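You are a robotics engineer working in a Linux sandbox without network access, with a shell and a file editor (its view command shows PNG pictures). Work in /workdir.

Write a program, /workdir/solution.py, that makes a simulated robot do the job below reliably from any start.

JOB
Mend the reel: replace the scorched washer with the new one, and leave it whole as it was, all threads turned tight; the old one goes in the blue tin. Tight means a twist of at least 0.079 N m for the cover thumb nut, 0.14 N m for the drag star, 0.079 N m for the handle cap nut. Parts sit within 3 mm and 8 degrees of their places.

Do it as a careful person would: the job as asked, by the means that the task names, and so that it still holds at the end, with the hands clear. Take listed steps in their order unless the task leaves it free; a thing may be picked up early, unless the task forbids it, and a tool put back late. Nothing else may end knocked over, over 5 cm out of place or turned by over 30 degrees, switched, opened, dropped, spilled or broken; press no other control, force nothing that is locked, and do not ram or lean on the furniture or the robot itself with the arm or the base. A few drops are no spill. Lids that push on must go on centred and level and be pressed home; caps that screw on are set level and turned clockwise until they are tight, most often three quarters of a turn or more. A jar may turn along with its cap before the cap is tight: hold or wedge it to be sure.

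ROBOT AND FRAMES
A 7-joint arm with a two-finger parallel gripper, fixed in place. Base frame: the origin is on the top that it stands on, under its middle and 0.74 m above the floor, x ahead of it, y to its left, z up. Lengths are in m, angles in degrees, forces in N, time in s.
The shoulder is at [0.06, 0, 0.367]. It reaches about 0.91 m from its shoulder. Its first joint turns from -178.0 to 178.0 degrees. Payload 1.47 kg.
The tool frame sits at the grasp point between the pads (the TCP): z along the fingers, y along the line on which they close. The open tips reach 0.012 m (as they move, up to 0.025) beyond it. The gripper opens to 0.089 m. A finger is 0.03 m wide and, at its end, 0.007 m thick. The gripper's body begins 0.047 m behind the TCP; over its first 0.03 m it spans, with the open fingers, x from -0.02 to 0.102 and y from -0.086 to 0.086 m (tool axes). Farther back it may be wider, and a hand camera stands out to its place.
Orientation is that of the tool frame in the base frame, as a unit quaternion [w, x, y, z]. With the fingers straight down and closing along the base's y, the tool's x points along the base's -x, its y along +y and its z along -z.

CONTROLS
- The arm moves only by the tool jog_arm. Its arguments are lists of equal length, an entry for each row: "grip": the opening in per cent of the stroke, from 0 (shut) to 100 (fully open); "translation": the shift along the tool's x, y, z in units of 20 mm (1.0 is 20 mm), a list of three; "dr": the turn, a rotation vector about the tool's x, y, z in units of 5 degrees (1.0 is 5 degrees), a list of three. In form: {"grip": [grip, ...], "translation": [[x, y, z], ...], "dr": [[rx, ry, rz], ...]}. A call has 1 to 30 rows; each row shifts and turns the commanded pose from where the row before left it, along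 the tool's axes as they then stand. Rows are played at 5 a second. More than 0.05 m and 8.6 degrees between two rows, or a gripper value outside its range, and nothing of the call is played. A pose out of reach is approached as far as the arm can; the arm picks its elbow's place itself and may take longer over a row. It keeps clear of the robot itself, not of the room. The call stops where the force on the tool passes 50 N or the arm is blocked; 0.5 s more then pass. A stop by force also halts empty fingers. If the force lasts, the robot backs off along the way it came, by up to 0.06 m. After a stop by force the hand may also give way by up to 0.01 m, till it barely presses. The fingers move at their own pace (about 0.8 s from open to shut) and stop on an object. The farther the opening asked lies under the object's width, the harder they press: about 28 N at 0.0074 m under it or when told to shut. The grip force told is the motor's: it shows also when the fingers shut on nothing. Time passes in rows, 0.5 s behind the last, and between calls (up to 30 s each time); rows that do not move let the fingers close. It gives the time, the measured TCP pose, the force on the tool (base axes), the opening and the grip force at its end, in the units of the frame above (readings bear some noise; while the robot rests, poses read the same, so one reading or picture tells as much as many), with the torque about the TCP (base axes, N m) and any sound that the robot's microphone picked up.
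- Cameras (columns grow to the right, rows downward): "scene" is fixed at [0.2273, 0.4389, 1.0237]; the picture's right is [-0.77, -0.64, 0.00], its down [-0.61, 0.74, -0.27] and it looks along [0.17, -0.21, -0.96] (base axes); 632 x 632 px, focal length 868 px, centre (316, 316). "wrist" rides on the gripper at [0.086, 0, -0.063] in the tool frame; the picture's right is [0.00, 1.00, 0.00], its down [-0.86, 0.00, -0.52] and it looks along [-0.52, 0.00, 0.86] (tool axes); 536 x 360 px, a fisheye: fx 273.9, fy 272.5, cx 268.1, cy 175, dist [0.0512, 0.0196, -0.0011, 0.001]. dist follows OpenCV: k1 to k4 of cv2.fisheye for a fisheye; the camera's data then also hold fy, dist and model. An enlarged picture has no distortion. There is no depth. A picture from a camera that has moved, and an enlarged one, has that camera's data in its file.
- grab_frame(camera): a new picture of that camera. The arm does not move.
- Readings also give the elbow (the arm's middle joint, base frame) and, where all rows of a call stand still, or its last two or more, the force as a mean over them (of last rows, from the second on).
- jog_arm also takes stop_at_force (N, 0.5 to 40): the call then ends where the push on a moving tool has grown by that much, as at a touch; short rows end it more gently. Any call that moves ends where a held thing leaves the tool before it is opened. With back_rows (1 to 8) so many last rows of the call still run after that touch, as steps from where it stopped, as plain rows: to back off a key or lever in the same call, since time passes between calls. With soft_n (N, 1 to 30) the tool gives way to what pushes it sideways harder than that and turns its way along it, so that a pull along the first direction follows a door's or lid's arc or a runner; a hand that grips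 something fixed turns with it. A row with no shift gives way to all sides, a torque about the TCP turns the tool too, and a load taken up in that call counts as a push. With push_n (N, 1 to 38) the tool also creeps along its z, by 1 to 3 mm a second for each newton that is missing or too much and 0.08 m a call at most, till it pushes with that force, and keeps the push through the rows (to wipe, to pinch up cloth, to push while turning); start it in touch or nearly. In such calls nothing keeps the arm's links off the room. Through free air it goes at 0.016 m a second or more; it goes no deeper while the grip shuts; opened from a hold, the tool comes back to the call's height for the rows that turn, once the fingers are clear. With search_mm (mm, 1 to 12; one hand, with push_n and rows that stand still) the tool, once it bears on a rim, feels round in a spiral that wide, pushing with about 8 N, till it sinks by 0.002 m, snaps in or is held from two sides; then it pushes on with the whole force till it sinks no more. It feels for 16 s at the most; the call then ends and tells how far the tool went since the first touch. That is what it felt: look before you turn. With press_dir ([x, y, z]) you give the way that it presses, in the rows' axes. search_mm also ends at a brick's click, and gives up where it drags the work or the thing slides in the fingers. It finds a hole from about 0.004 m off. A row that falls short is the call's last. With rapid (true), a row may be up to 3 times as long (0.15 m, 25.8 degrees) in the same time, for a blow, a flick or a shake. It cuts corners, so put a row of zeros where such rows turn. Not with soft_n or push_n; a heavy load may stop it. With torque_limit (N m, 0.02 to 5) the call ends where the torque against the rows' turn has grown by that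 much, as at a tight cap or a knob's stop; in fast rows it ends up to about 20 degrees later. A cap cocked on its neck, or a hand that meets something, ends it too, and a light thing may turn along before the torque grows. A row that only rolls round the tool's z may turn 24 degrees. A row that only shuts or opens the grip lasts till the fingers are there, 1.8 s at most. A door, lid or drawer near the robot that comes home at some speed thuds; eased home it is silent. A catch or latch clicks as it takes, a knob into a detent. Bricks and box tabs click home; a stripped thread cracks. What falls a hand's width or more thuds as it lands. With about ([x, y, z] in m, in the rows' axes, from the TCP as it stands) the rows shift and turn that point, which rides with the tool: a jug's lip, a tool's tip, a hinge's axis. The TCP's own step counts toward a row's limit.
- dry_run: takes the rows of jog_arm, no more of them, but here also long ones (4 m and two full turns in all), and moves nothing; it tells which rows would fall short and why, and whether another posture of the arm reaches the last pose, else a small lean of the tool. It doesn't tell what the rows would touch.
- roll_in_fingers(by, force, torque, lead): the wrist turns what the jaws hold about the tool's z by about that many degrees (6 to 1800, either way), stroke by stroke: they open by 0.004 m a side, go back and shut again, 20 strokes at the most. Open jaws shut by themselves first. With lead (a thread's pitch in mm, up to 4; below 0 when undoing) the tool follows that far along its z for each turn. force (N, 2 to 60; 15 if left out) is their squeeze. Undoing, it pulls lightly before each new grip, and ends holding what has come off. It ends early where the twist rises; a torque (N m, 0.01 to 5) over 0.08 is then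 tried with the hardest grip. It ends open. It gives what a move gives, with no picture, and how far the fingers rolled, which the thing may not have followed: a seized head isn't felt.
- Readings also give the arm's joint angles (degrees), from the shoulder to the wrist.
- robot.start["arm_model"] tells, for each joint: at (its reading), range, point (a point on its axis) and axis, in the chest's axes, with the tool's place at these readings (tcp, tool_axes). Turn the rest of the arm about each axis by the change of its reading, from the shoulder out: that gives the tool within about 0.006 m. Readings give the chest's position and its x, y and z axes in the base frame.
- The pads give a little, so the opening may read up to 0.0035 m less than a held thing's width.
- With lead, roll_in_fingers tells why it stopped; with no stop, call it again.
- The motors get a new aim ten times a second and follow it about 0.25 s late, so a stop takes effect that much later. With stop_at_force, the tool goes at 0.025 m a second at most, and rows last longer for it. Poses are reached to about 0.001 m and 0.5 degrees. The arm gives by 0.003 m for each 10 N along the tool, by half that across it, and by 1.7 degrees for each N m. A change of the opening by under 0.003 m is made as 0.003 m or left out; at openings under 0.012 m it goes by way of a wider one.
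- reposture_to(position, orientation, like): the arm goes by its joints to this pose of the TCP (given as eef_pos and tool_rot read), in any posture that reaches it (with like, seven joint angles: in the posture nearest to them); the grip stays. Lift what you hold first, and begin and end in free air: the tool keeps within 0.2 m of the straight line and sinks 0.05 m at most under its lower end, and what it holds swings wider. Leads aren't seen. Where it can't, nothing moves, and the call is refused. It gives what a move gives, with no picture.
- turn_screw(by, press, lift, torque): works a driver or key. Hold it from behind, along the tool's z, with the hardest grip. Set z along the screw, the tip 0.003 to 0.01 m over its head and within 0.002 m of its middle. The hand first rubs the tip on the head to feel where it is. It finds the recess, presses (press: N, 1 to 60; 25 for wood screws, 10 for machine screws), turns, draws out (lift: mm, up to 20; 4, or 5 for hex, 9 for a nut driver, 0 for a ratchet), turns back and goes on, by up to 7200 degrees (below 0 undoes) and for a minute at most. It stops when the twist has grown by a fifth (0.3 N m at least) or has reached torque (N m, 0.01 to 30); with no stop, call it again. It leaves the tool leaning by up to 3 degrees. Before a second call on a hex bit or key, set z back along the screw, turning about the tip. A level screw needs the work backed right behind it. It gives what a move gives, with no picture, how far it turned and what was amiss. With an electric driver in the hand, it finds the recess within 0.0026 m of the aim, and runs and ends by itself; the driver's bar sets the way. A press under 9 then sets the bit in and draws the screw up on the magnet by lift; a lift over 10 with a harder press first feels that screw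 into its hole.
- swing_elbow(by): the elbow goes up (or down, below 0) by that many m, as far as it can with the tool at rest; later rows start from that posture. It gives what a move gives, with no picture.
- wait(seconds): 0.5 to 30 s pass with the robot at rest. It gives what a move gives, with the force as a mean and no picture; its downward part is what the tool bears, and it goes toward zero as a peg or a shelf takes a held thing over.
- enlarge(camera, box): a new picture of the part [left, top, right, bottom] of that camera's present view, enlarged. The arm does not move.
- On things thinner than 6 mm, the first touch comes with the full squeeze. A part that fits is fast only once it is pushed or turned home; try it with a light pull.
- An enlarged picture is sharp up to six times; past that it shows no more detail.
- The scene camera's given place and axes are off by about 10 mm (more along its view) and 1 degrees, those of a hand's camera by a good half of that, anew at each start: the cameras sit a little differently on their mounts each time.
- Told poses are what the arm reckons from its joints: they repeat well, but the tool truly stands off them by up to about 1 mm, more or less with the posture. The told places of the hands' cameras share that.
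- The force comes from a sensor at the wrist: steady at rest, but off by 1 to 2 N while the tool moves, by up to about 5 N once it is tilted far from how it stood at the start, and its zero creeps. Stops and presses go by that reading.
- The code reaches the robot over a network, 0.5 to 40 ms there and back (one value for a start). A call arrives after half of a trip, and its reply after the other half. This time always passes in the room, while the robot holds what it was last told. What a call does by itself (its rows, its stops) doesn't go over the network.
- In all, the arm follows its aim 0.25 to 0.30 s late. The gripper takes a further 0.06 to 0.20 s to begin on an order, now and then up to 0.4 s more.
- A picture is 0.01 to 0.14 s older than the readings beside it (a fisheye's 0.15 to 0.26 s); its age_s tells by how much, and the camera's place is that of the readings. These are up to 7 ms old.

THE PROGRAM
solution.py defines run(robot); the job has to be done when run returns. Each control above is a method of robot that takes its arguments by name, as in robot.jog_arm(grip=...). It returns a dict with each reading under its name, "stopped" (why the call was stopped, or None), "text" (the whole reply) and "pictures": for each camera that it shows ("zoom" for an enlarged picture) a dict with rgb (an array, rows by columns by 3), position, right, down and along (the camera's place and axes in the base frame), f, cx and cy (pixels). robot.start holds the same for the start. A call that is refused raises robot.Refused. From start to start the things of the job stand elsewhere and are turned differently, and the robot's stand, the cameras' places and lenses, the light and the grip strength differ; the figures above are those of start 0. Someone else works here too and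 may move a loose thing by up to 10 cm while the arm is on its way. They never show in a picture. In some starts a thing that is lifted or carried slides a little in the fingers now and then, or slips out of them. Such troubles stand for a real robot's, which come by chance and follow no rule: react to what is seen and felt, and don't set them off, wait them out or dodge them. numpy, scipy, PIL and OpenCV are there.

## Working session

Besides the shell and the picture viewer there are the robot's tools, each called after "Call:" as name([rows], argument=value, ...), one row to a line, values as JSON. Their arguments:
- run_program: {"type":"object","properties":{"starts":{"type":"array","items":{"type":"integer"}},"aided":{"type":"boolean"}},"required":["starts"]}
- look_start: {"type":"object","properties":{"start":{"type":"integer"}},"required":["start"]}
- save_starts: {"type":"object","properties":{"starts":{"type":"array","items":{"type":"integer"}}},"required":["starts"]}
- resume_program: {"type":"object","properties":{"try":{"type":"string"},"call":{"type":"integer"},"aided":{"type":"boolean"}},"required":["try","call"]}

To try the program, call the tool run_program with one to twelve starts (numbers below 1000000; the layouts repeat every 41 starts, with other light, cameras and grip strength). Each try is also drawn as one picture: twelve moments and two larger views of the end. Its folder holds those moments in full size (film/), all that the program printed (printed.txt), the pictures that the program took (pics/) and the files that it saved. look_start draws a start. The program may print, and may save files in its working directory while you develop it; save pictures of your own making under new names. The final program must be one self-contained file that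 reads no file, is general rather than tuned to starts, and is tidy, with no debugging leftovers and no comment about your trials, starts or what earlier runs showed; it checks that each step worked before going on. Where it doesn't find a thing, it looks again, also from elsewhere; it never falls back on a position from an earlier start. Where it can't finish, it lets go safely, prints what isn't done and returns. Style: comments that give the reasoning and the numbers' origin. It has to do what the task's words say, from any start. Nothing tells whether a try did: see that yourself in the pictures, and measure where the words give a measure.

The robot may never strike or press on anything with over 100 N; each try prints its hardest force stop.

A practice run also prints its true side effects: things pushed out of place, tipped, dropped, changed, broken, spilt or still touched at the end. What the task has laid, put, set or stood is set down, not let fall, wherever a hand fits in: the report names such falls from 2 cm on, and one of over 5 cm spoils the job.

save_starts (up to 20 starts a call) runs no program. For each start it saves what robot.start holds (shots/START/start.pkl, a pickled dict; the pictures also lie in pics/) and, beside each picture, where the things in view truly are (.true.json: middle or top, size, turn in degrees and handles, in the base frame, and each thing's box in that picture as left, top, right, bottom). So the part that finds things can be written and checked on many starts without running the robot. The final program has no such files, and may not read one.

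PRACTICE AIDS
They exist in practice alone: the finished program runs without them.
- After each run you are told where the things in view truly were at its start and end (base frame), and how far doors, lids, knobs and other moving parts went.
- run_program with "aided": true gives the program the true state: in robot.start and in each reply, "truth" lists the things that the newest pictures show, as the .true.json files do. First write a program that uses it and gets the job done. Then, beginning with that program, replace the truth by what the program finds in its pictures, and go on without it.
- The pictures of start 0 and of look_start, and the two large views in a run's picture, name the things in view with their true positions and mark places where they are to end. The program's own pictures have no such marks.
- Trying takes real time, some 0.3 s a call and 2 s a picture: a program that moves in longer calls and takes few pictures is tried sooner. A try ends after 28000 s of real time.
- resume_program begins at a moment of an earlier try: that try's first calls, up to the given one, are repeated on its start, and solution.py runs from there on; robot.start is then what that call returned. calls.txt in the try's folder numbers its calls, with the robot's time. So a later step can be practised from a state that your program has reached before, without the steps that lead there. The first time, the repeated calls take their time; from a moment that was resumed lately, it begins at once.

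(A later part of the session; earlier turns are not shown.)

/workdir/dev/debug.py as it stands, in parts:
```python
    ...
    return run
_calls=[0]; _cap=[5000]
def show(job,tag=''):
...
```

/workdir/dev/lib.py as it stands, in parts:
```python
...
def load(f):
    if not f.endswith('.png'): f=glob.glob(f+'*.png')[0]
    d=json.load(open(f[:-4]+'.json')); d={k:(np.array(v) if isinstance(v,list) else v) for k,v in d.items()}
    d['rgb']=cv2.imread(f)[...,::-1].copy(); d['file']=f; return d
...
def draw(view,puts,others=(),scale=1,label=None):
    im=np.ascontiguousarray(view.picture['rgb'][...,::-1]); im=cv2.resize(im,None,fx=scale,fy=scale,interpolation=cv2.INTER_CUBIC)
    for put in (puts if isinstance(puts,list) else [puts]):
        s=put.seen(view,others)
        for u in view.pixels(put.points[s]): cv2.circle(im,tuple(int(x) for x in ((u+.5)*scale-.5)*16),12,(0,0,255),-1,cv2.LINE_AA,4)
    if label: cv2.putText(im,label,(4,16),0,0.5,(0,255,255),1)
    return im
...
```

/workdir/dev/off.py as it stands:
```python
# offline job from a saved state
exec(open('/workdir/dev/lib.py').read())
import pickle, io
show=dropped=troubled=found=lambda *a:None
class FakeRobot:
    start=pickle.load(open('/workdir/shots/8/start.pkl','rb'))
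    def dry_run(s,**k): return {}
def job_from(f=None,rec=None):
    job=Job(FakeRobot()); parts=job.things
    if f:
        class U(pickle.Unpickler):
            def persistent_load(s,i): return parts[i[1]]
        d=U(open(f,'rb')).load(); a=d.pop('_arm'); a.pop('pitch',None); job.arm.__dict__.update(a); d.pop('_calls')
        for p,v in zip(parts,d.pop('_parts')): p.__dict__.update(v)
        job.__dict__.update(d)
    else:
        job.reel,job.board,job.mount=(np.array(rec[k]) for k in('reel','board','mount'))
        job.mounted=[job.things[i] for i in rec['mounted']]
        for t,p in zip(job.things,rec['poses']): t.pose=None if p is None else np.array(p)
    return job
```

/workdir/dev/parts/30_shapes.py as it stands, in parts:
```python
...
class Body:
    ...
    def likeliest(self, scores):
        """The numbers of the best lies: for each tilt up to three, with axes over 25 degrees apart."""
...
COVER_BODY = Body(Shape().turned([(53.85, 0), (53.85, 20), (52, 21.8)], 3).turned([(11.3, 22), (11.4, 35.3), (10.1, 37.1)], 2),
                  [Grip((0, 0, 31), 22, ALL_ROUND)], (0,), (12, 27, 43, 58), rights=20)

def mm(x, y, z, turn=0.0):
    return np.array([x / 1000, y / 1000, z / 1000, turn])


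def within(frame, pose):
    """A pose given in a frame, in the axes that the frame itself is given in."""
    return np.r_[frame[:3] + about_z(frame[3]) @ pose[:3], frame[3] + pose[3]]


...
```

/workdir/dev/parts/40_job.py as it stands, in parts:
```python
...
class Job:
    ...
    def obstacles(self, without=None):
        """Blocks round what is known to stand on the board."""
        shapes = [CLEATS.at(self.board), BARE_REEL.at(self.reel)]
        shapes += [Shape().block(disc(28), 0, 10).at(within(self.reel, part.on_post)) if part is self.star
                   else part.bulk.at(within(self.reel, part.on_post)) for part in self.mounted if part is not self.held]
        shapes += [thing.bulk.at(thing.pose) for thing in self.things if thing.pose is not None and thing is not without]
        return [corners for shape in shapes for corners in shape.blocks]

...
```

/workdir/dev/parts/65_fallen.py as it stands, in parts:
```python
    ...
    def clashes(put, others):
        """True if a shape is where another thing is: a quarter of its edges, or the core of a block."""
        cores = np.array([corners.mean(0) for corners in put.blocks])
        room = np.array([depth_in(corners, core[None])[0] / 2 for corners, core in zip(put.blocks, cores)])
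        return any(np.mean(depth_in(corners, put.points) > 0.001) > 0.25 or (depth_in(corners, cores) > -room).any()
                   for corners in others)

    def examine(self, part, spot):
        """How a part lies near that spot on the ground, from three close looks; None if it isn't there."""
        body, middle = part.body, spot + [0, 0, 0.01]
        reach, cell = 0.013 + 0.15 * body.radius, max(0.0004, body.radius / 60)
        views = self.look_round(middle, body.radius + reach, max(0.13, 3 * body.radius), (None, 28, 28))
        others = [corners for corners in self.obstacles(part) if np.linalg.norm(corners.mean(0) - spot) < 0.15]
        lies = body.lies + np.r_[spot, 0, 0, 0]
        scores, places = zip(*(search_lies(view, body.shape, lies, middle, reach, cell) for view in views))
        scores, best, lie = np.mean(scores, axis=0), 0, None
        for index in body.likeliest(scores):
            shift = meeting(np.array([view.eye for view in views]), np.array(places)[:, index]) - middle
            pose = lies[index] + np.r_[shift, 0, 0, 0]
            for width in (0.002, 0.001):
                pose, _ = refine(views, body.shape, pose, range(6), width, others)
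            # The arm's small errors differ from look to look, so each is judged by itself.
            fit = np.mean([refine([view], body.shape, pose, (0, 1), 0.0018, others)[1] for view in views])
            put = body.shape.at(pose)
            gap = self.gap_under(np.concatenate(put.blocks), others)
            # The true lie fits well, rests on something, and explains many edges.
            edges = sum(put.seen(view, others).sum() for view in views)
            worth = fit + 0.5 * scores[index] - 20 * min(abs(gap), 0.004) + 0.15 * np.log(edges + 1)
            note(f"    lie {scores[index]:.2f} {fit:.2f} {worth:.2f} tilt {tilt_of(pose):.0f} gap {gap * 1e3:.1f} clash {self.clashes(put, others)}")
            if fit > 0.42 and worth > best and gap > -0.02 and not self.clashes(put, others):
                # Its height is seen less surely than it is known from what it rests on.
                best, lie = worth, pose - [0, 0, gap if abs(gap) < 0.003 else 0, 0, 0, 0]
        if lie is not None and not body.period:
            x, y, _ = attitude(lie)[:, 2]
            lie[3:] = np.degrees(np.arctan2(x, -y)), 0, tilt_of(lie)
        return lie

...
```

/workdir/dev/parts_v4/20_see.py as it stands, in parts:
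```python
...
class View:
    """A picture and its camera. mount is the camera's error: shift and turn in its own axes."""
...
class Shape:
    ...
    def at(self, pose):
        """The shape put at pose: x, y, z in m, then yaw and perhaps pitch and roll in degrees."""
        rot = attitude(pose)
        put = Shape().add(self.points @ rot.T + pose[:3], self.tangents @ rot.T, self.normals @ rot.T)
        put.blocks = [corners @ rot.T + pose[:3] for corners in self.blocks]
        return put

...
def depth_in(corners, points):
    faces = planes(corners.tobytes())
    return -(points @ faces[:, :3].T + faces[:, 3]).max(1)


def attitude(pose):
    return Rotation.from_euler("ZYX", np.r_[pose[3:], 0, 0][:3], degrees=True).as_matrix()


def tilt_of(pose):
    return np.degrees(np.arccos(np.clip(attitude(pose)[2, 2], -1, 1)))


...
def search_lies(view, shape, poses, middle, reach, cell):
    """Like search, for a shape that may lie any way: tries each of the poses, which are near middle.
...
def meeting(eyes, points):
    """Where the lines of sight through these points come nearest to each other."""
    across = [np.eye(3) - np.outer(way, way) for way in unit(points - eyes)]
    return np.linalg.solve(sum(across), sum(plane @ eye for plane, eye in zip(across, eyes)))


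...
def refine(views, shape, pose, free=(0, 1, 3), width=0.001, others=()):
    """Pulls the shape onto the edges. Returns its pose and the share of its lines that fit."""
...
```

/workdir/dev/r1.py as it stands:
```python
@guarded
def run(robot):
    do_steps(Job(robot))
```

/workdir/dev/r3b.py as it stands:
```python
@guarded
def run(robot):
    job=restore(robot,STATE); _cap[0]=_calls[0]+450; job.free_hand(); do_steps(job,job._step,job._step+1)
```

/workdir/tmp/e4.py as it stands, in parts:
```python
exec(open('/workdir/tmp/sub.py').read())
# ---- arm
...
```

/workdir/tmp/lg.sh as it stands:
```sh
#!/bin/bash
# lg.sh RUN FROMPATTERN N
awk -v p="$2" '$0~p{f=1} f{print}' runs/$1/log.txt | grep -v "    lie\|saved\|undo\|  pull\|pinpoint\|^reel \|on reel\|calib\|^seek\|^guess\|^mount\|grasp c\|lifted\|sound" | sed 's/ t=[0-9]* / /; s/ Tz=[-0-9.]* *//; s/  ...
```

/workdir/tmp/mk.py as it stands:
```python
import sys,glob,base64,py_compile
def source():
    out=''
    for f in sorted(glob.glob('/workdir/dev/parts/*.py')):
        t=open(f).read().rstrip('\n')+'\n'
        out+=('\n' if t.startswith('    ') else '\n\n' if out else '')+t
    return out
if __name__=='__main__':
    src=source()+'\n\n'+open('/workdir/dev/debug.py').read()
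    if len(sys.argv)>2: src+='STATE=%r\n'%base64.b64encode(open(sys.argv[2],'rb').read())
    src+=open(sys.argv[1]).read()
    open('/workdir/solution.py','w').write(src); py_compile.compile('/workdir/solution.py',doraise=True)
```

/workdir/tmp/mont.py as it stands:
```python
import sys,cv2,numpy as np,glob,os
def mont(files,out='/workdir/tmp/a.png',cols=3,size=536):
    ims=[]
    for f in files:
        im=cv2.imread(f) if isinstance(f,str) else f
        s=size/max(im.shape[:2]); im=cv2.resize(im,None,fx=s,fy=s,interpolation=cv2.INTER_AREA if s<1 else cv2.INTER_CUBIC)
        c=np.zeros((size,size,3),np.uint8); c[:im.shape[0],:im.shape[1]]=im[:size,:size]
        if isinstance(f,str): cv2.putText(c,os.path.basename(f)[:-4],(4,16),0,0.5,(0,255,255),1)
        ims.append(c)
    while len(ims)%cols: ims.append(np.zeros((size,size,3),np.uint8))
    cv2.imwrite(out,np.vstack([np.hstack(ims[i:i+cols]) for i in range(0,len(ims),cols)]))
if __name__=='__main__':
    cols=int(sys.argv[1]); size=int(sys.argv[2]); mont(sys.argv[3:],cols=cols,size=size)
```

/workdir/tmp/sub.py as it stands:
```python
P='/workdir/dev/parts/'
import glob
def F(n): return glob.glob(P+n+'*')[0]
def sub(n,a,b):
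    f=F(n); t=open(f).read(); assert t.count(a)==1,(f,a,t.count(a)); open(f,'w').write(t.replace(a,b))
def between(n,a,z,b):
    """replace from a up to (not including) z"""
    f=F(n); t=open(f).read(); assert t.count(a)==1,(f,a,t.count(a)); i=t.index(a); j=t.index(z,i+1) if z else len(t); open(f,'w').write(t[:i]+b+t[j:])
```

Call:
resume_program(try="034_start0", call=475)

```text
start 0: the program ran to its end; ended at 2767 s after 451 calls; force stops 0; side effects: none; picture: runs/039_start0/film.png
truly, at the start (base frame, m): new washer middle [0.283, 0.269, 0.033], turned -135.0 degrees; reel side cover middle [0.484, 0.307, 0.103], turned -135.0 degrees; drag sleeve middle [0.465, 0.288, 0.112], turned -135.0 degrees; reel handle middle [0.453, 0.276, 0.159], turned -135.0 degrees; cover thumb nut middle [0.475, 0.348, 0.112], turned -135.0 degrees; cover thumb nut middle [0.525, 0.298, 0.112], turned -135.0 degrees; drag star middle [0.465, 0.288, 0.129], turned -135.0 degrees; handle cap nut middle [0.465, 0.288, 0.151], turned -135.0 degrees; tin top [0.191, 0.177, 0.022], turned -135.0 degrees; blue tin middle [0.191, 0.177, 0.029], turned -135.0 degrees
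truly, at the end (base frame, m): main gear middle [0.464, 0.289, 0.089], turned -135.0 degrees; new washer middle [0.283, 0.269, 0.033], turned -135.0 degrees; reel side cover middle [0.451, 0.273, 0.107], turned -117.0 degrees; drag sleeve middle [0.44, 0.226, 0.03], turned -138.0 degrees; reel handle middle [0.337, 0.38, 0.039], turned -135.0 degrees; cover thumb nut middle [0.444, 0.391, 0.025], turned -109.0 degrees; cover thumb nut middle [0.485, 0.226, 0.025], turned -116.0 degrees; drag star middle [0.332, 0.094, 0.023], turned -135.0 degrees; handle cap nut middle [0.39, 0.313, 0.025], turned -149.0 degrees; scorched washer middle [0.464, 0.289, 0.097], turned -135.0 degrees; tin top [0.191, 0.177, 0.022], turned -135.0 degrees; trolling reel frame middle [0.485, 0.306, 0.086], turned -135.0 degrees; reel project board middle [0.456, 0.336, 0.018], turned -135.0 degrees; reel leaflet middle [0.642, 0.067, 0.133], turned -146.0 degrees
the cover was not found
the cover was not found
FAILED RuntimeError('call cap')
```

```bash
cd /workdir && tmp/lg.sh 039_start0 . 40; grep "  lie" runs/039_start0/log.txt | head -14
```

```text
== 8 take off the cover
 comb cover 1,0 0.57 [43.685 -0.084 62. ]
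 comb cover 1,-1 0.31 [ 93.15 -161.48 18. ]
 comb cover 0,0 0.48 [ 3.022 -1.001 62. ]
 comb cover 0,0 0.29 [63.44 -4.92 84. ]
 comb cover 2,-1 0.31 [ 189.096 -109.114 18. ]
 comb cover 0,-1 0.37 [ 20.031 -31.567 62. ]
 comb cover 0,1 0.37 [-3.893 15.487 0. ]
 comb cover 1,-2 0.34 [ 93.987 -157.842 18. ]
 comb cover 1,-2 0.29 [ 30.573 -167.018 18. ]
 comb cover 1,2 0.31 [ 80.824 243.414 0. ]
 comb cover 3,-1 0.43 [ 298.253 -124.182 18. ]
 comb cover -1,0 0.42 [-28.614 17.227 40. ]
 comb cover 2,2 0.30 [202.118 198.163 0. ]
 comb cover 0,2 0.31 [ 40.204 218.333 0. ]
 comb cover -1,-1 0.29 [-30.62 -76.804 84. ]
 comb cover -1,1 0.30 [-24.55 87.098 84. ]
 comb cover 3,-2 0.36 [ 304.16 -139.665 0. ]
 comb cover 3,-2 0.33 [ 283.116 -195.079 18. ]
 !! TROUBLE the cover was not found c=664 p=(-80.1,178.7) tip=217.9 e=(-1.0,-2.6,-0.3) yaw=-112.4 w=88.4 F=(0.6,-0.2,-1.6)
 comb cover 1,0 0.61 [47.716 -2.09 62. ]
 comb cover 1,0 0.33 [ 85.095 -71.495 18. ]
 comb cover 1,-1 0.28 [ 100.192 -158.447 40. ]
 comb cover 0,0 0.45 [ 8.058 -1.999 40. ]
 comb cover 0,0 0.32 [71.487 -0.878 18. ]
 comb cover 0,-1 0.49 [ 10.964 -28.563 84. ]
 comb cover 0,1 0.42 [17.227 28.614 84. ]
 comb cover 0,1 0.31 [25.162 95.08 84. ]
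 comb cover 1,-2 0.37 [ 95.979 -145.757 0. ]
 comb cover 1,2 0.32 [ 94.974 213.235 0. ]
 comb cover 3,-1 0.38 [ 299.258 -123.173 18. ]
 comb cover -1,0 0.42 [-29.612 12.191 40. ]
 comb cover 2,2 0.32 [214.185 206.24 0. ]
 comb cover 0,-2 0.36 [ 55.338 -158.756 18. ]
 comb cover 0,2 0.33 [-16.215 238.368 0. ]
 comb cover -1,-1 0.31 [-69.947 -43.649 84. ]
 comb cover 3,-2 0.29 [ 308.191 -141.671 0. ]
 !! TROUBLE the cover was not found c=847 p=(-80.2,179.9) tip=217.8 e=(-1.1,-1.3,-0.4) yaw=-67.9 w=88.4 F=(1.1,0.4,-0.2)
 comb cover 1,0 0.67 [ 45.717 -10.148 62. ]
 comb cover 1,-1 0.28 [ 98.182 -160.464 18. ]
    lie 0.34 0.19 1.33 tilt 59 gap 20.1 clash True
    lie 0.31 0.19 1.32 tilt 43 gap 21.3 clash True
    lie 0.27 0.12 1.24 tilt 11 gap -8.6 clash False
    lie 0.27 0.21 1.20 tilt 2 gap -32.5 clash True
    lie 0.27 0.13 1.22 tilt 27 gap -9.4 clash False
    lie 0.26 0.13 1.25 tilt 26 gap 2.0 clash False
    lie 0.26 0.19 1.28 tilt 28 gap 30.2 clash True
    lie 0.24 0.13 1.20 tilt 43 gap -14.9 clash False
    lie 0.22 0.16 1.24 tilt 43 gap -1.7 clash True
    lie 0.21 0.15 1.17 tilt 59 gap -3.5 clash True
    lie 0.19 0.12 1.16 tilt 58 gap 14.6 clash True
    lie 0.25 0.12 1.19 tilt 14 gap -22.2 clash True
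    lie 0.22 0.09 1.12 tilt 30 gap -57.5 clash False
    lie 0.21 0.16 1.28 tilt 3 gap -1.9 clash True
```

```bash
cd /workdir && python3 tmp/mont.py 4 300 $(ls runs/039_start0/pics/*zoom.png | head -4)
```

```text
(no output)
```

View /workdir/tmp/a.png

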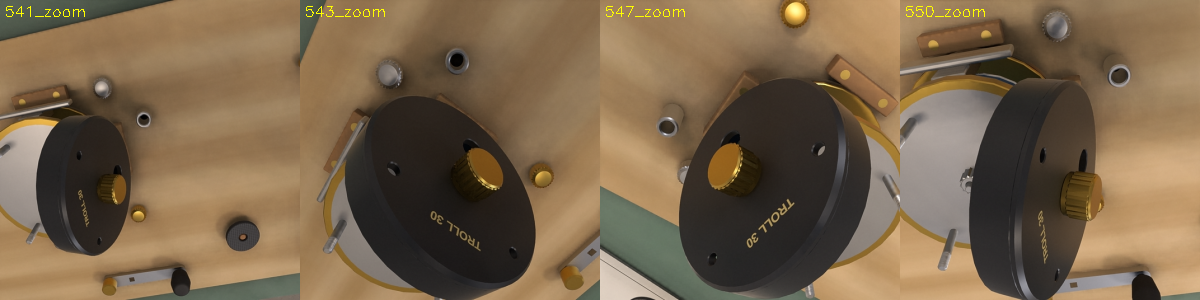

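```bash
cd /workdir && cat > tmp/d8.py <<'EOF'
exec(open('/workdir/dev/off.py').read())
job=job_from('runs/034_start0/state_c475.pkl'); part=job.cover; body=part.body
views=[View(load(f'runs/039_start0/pics/{p}_zoom.png'),job.mount) for p in (543,547,550)]
spot=within(job.board,mm(43.7,0,62))[:3]; middle=spot+[0,0,.01]
reach, cell = 0.013 + 0.15 * body.radius, max(0.0004, body.radius / 60)
others = [c for c in job.obstacles(part) if np.linalg.norm(c.mean(0) - spot) < 0.15]
lies = body.lies + np.r_[spot, 0, 0, 0]
scores, places = zip(*(search_lies(view, body.shape, lies, middle, reach, cell) for view in views))
for s,p in zip(scores,places):
    i=np.argmax(s); print(s[i],tilt_of(lies[i]),lies[i][3:],(p[i]-middle)*1e3)
i=np.argmax(sum(scores)); print(lies[i],[s[i] for s in scores],[(p[i]-middle)*1e3 for p in places])
pose=lies[i]+np.r_[meeting(np.array([v.eye for v in views]), np.array(places)[:, i]) - middle,0,0,0]
print(pose[:3]+attitude(pose)@body.middle, body.radius)
ims=[draw(v,body.shape.at(pose),others) for v in views]
cv2.imwrite('tmp/a.png',np.hstack([cv2.resize(i,(400,400),interpolation=cv2.INTER_AREA) for i in ims]))
EOF
python3 tmp/d8.py
```

```text
0.43937377164835917 43.00000000000003 [-45.   0.  43.] [-8.543 -3.797  0.   ]
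0.42786558547822556 43.00000000000002 [-75.   0.  43.] [-14.239   0.      0.   ]
0.29418849685211595 42.999999999999986 [30.  0. 43.] [-18.985  -4.746   0.   ]
[  0.464   0.288   0.108 -45.      0.     58.   ] [np.float64(0.42216835730271884), np.float64(0.3201225893649368), np.float64(0.27200728016891246)] [array([ 2.848, -0.949,  0.   ]), array([-18.036,   1.899,   0.   ]), array([6.645, 0.   , 0.   ])]
[0.452 0.282 0.094] 0.05695546505823652
```

View /workdir/tmp/a.png

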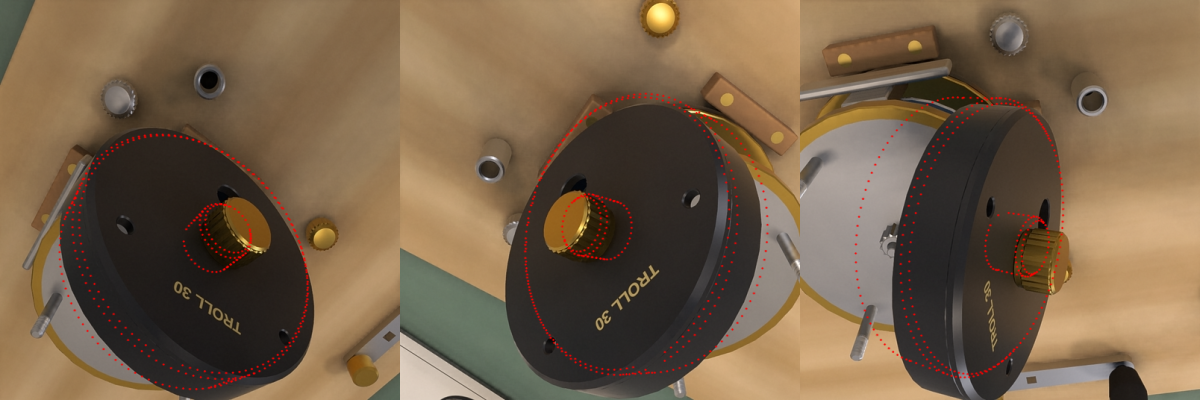

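```bash
cd /workdir && cat >> tmp/d8.py <<'EOF'
S=np.mean(scores,0); res=[]
for index in body.likeliest(S):
    pose=lies[index]+np.r_[meeting(np.array([v.eye for v in views]), np.array(places)[:, index]) - middle,0,0,0]
    for width in (0.012,0.008,0.004,0.002,0.001): pose,_=refine(views,body.shape,pose,range(6),width,others if width<.003 else ())
    fit = np.mean([refine([view], body.shape, pose, (0, 1), 0.0018, others)[1] for view in views]); put=body.shape.at(pose)
    print(round(S[index],2),round(fit,2),round(tilt_of(pose)),pose[:3]+attitude(pose)@body.middle,job.clashes(put,others),[round(np.mean(depth_in(c, put.points) > 0.001),2) for c in others if np.mean(depth_in(c, put.points) > 0.001)>0]); res.append((fit,pose))
pose=max(res,key=lambda r:r[0])[1]
ims=[draw(v,body.shape.at(pose),others) for v in views]
cv2.imwrite('tmp/a.png',np.hstack([cv2.resize(i,(400,400),interpolation=cv2.INTER_AREA) for i in ims]))
EOF
python3 tmp/d8.py | tail -14
```

```text
0.29418849685211595 42.999999999999986 [30.  0. 43.] [-18.985  -4.746   0.   ]
[  0.464   0.288   0.108 -45.      0.     58.   ] [np.float64(0.42216835730271884), np.float64(0.3201225893649368), np.float64(0.27200728016891246)] [array([ 2.848, -0.949,  0.   ]), array([-18.036,   1.899,   0.   ]), array([6.645, 0.   , 0.   ])]
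[0.452 0.282 0.094] 0.05695546505823652
0.34 0.22 57 [0.453 0.282 0.105] True [np.float64(0.01)]
0.31 0.73 69 [0.447 0.277 0.106] False [np.float64(0.02)]
0.28 0.17 15 [0.449 0.277 0.116] False []
0.27 0.18 15 [0.449 0.277 0.116] False []
0.27 0.3 14 [0.473 0.292 0.062] True [np.float64(0.01), np.float64(0.67), np.float64(0.03)]
0.27 0.16 22 [0.456 0.283 0.126] False [np.float64(0.02)]
0.26 0.17 32 [0.466 0.29  0.09 ] True [np.float64(0.02), np.float64(0.05), np.float64(0.01), np.float64(0.0), np.float64(0.06)]
0.24 0.16 34 [0.457 0.274 0.115] False [np.float64(0.04)]
0.23 0.17 43 [0.459 0.268 0.075] True [np.float64(0.01), np.float64(0.2), np.float64(0.03), np.float64(0.0)]
0.21 0.19 64 [0.459 0.267 0.083] True [np.float64(0.01), np.float64(0.21), np.float64(0.02)]
0.18 0.15 55 [0.468 0.28  0.093] True [np.float64(0.07), np.float64(0.01), np.float64(0.02), np.float64(0.0), np.float64(0.01)]
```

View /workdir/tmp/a.png

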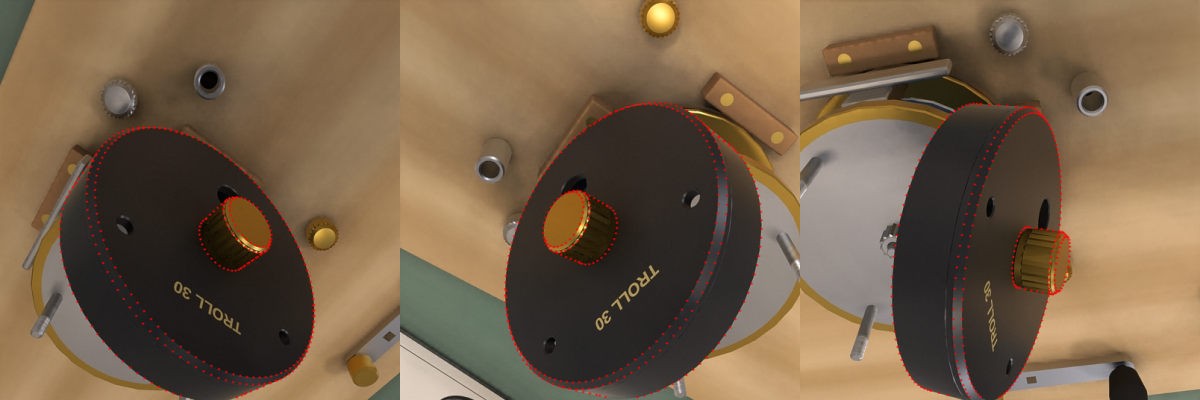

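```bash
cd /workdir && python3 - <<'EOF'
exec(open('/workdir/tmp/sub.py').read())
sub('30','(12, 27, 43, 58), rights=20','(12, 27, 43, 58, 72), rights=20')
sub('65','''            for width in (0.002, 0.001):
                pose, _ = refine(views, body.shape, pose, range(6), width, others)
''','''            # The lies are 15 degrees apart: at the cover's rim that is 14 mm.
            for width in (0.012, 0.008, 0.004) * (part is self.cover) + (0.002, 0.001):
                pose, _ = refine(views, body.shape, pose, range(6), width, others if width < 0.003 else ())
''')
sub('65','''        body, middle = part.body, spot + [0, 0, 0.01]
''','''        body, middle = part.body, spot + [0, 0, 0.025 if part is self.cover else 0.01]
''')
EOF
sed -i 's/_calls\[0\]+450/_calls[0]+170/' dev/r3b.py; python3 tmp/mk.py dev/r3b.py runs/034_start0/state_c475.pkl
```

```text
(no output)
```

Call:
resume_program(try="034_start0", call=475)

```text
start 0: the program ran to its end; ended at 1447 s after 54 calls; force stops 0; side effects: none; picture: runs/040_start0/film.png
truly, at the start (base frame, m): new washer middle [0.283, 0.269, 0.033], turned -135.0 degrees; reel side cover middle [0.484, 0.307, 0.103], turned -135.0 degrees; drag sleeve middle [0.465, 0.288, 0.112], turned -135.0 degrees; reel handle middle [0.453, 0.276, 0.159], turned -135.0 degrees; cover thumb nut middle [0.475, 0.348, 0.112], turned -135.0 degrees; cover thumb nut middle [0.525, 0.298, 0.112], turned -135.0 degrees; drag star middle [0.465, 0.288, 0.129], turned -135.0 degrees; handle cap nut middle [0.465, 0.288, 0.151], turned -135.0 degrees; tin top [0.191, 0.177, 0.022], turned -135.0 degrees; blue tin middle [0.191, 0.177, 0.029], turned -135.0 degrees
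truly, at the end (base frame, m): main gear middle [0.464, 0.289, 0.089], turned -135.0 degrees; new washer middle [0.283, 0.269, 0.033], turned -135.0 degrees; reel side cover middle [0.517, 0.473, 0.037], turned -40.0 degrees; drag sleeve middle [0.44, 0.226, 0.03], turned -138.0 degrees; reel handle middle [0.337, 0.38, 0.039], turned -135.0 degrees; cover thumb nut middle [0.444, 0.391, 0.025], turned -109.0 degrees; cover thumb nut middle [0.485, 0.226, 0.025], turned -116.0 degrees; drag star middle [0.332, 0.094, 0.023], turned -135.0 degrees; handle cap nut middle [0.39, 0.313, 0.025], turned -149.0 degrees; scorched washer middle [0.464, 0.289, 0.097], turned -135.0 degrees; tin top [0.191, 0.177, 0.022], turned -135.0 degrees; trolling reel frame middle [0.485, 0.306, 0.086], turned -135.0 degrees; reel project board middle [0.456, 0.336, 0.018], turned -135.0 degrees; reel leaflet middle [0.641, 0.067, 0.133], turned -146.0 degrees
```

```bash
cd /workdir && tmp/lg.sh 040_start0 . 30
```

```text
== 8 take off the cover
 comb cover 1,0 0.59 [43.685 -0.084 62. ]
FOUND cover c=490 [ 47.806 -4.799 106.751] tilt 69
 way 4 [ -6.521 -18.947 0. ] span 0.022 release 50
 fetch c=497 p=(73.1,-6.7) tip=102.2 e=(-0.1,-0.1,-0.3) yaw=-6.6 w=22.0 F=(-0.5,0.8,-0.9)
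 stand 0.025 90 50 None [-140.037 -104.52 68.283]
 stood 2.2 c=513 p=(-140.3,-103.9) foot=30.2 e=(-0.6,1.0,0.1) yaw=89.7 w=22.0 F=(-3.2,-0.4,-0.2)
FOUND cover c=524 [-140.267 -94.37 36.644] tilt 0
DONE
```

```bash
cd /workdir && rm -rf dev/parts_v5 && cp -r dev/parts dev/parts_v5 && sed -i 's/_cap=\[5000\]/_cap=[2600]/' dev/debug.py && python3 tmp/mk.py dev/r1.py
```

```text
(no output)
```

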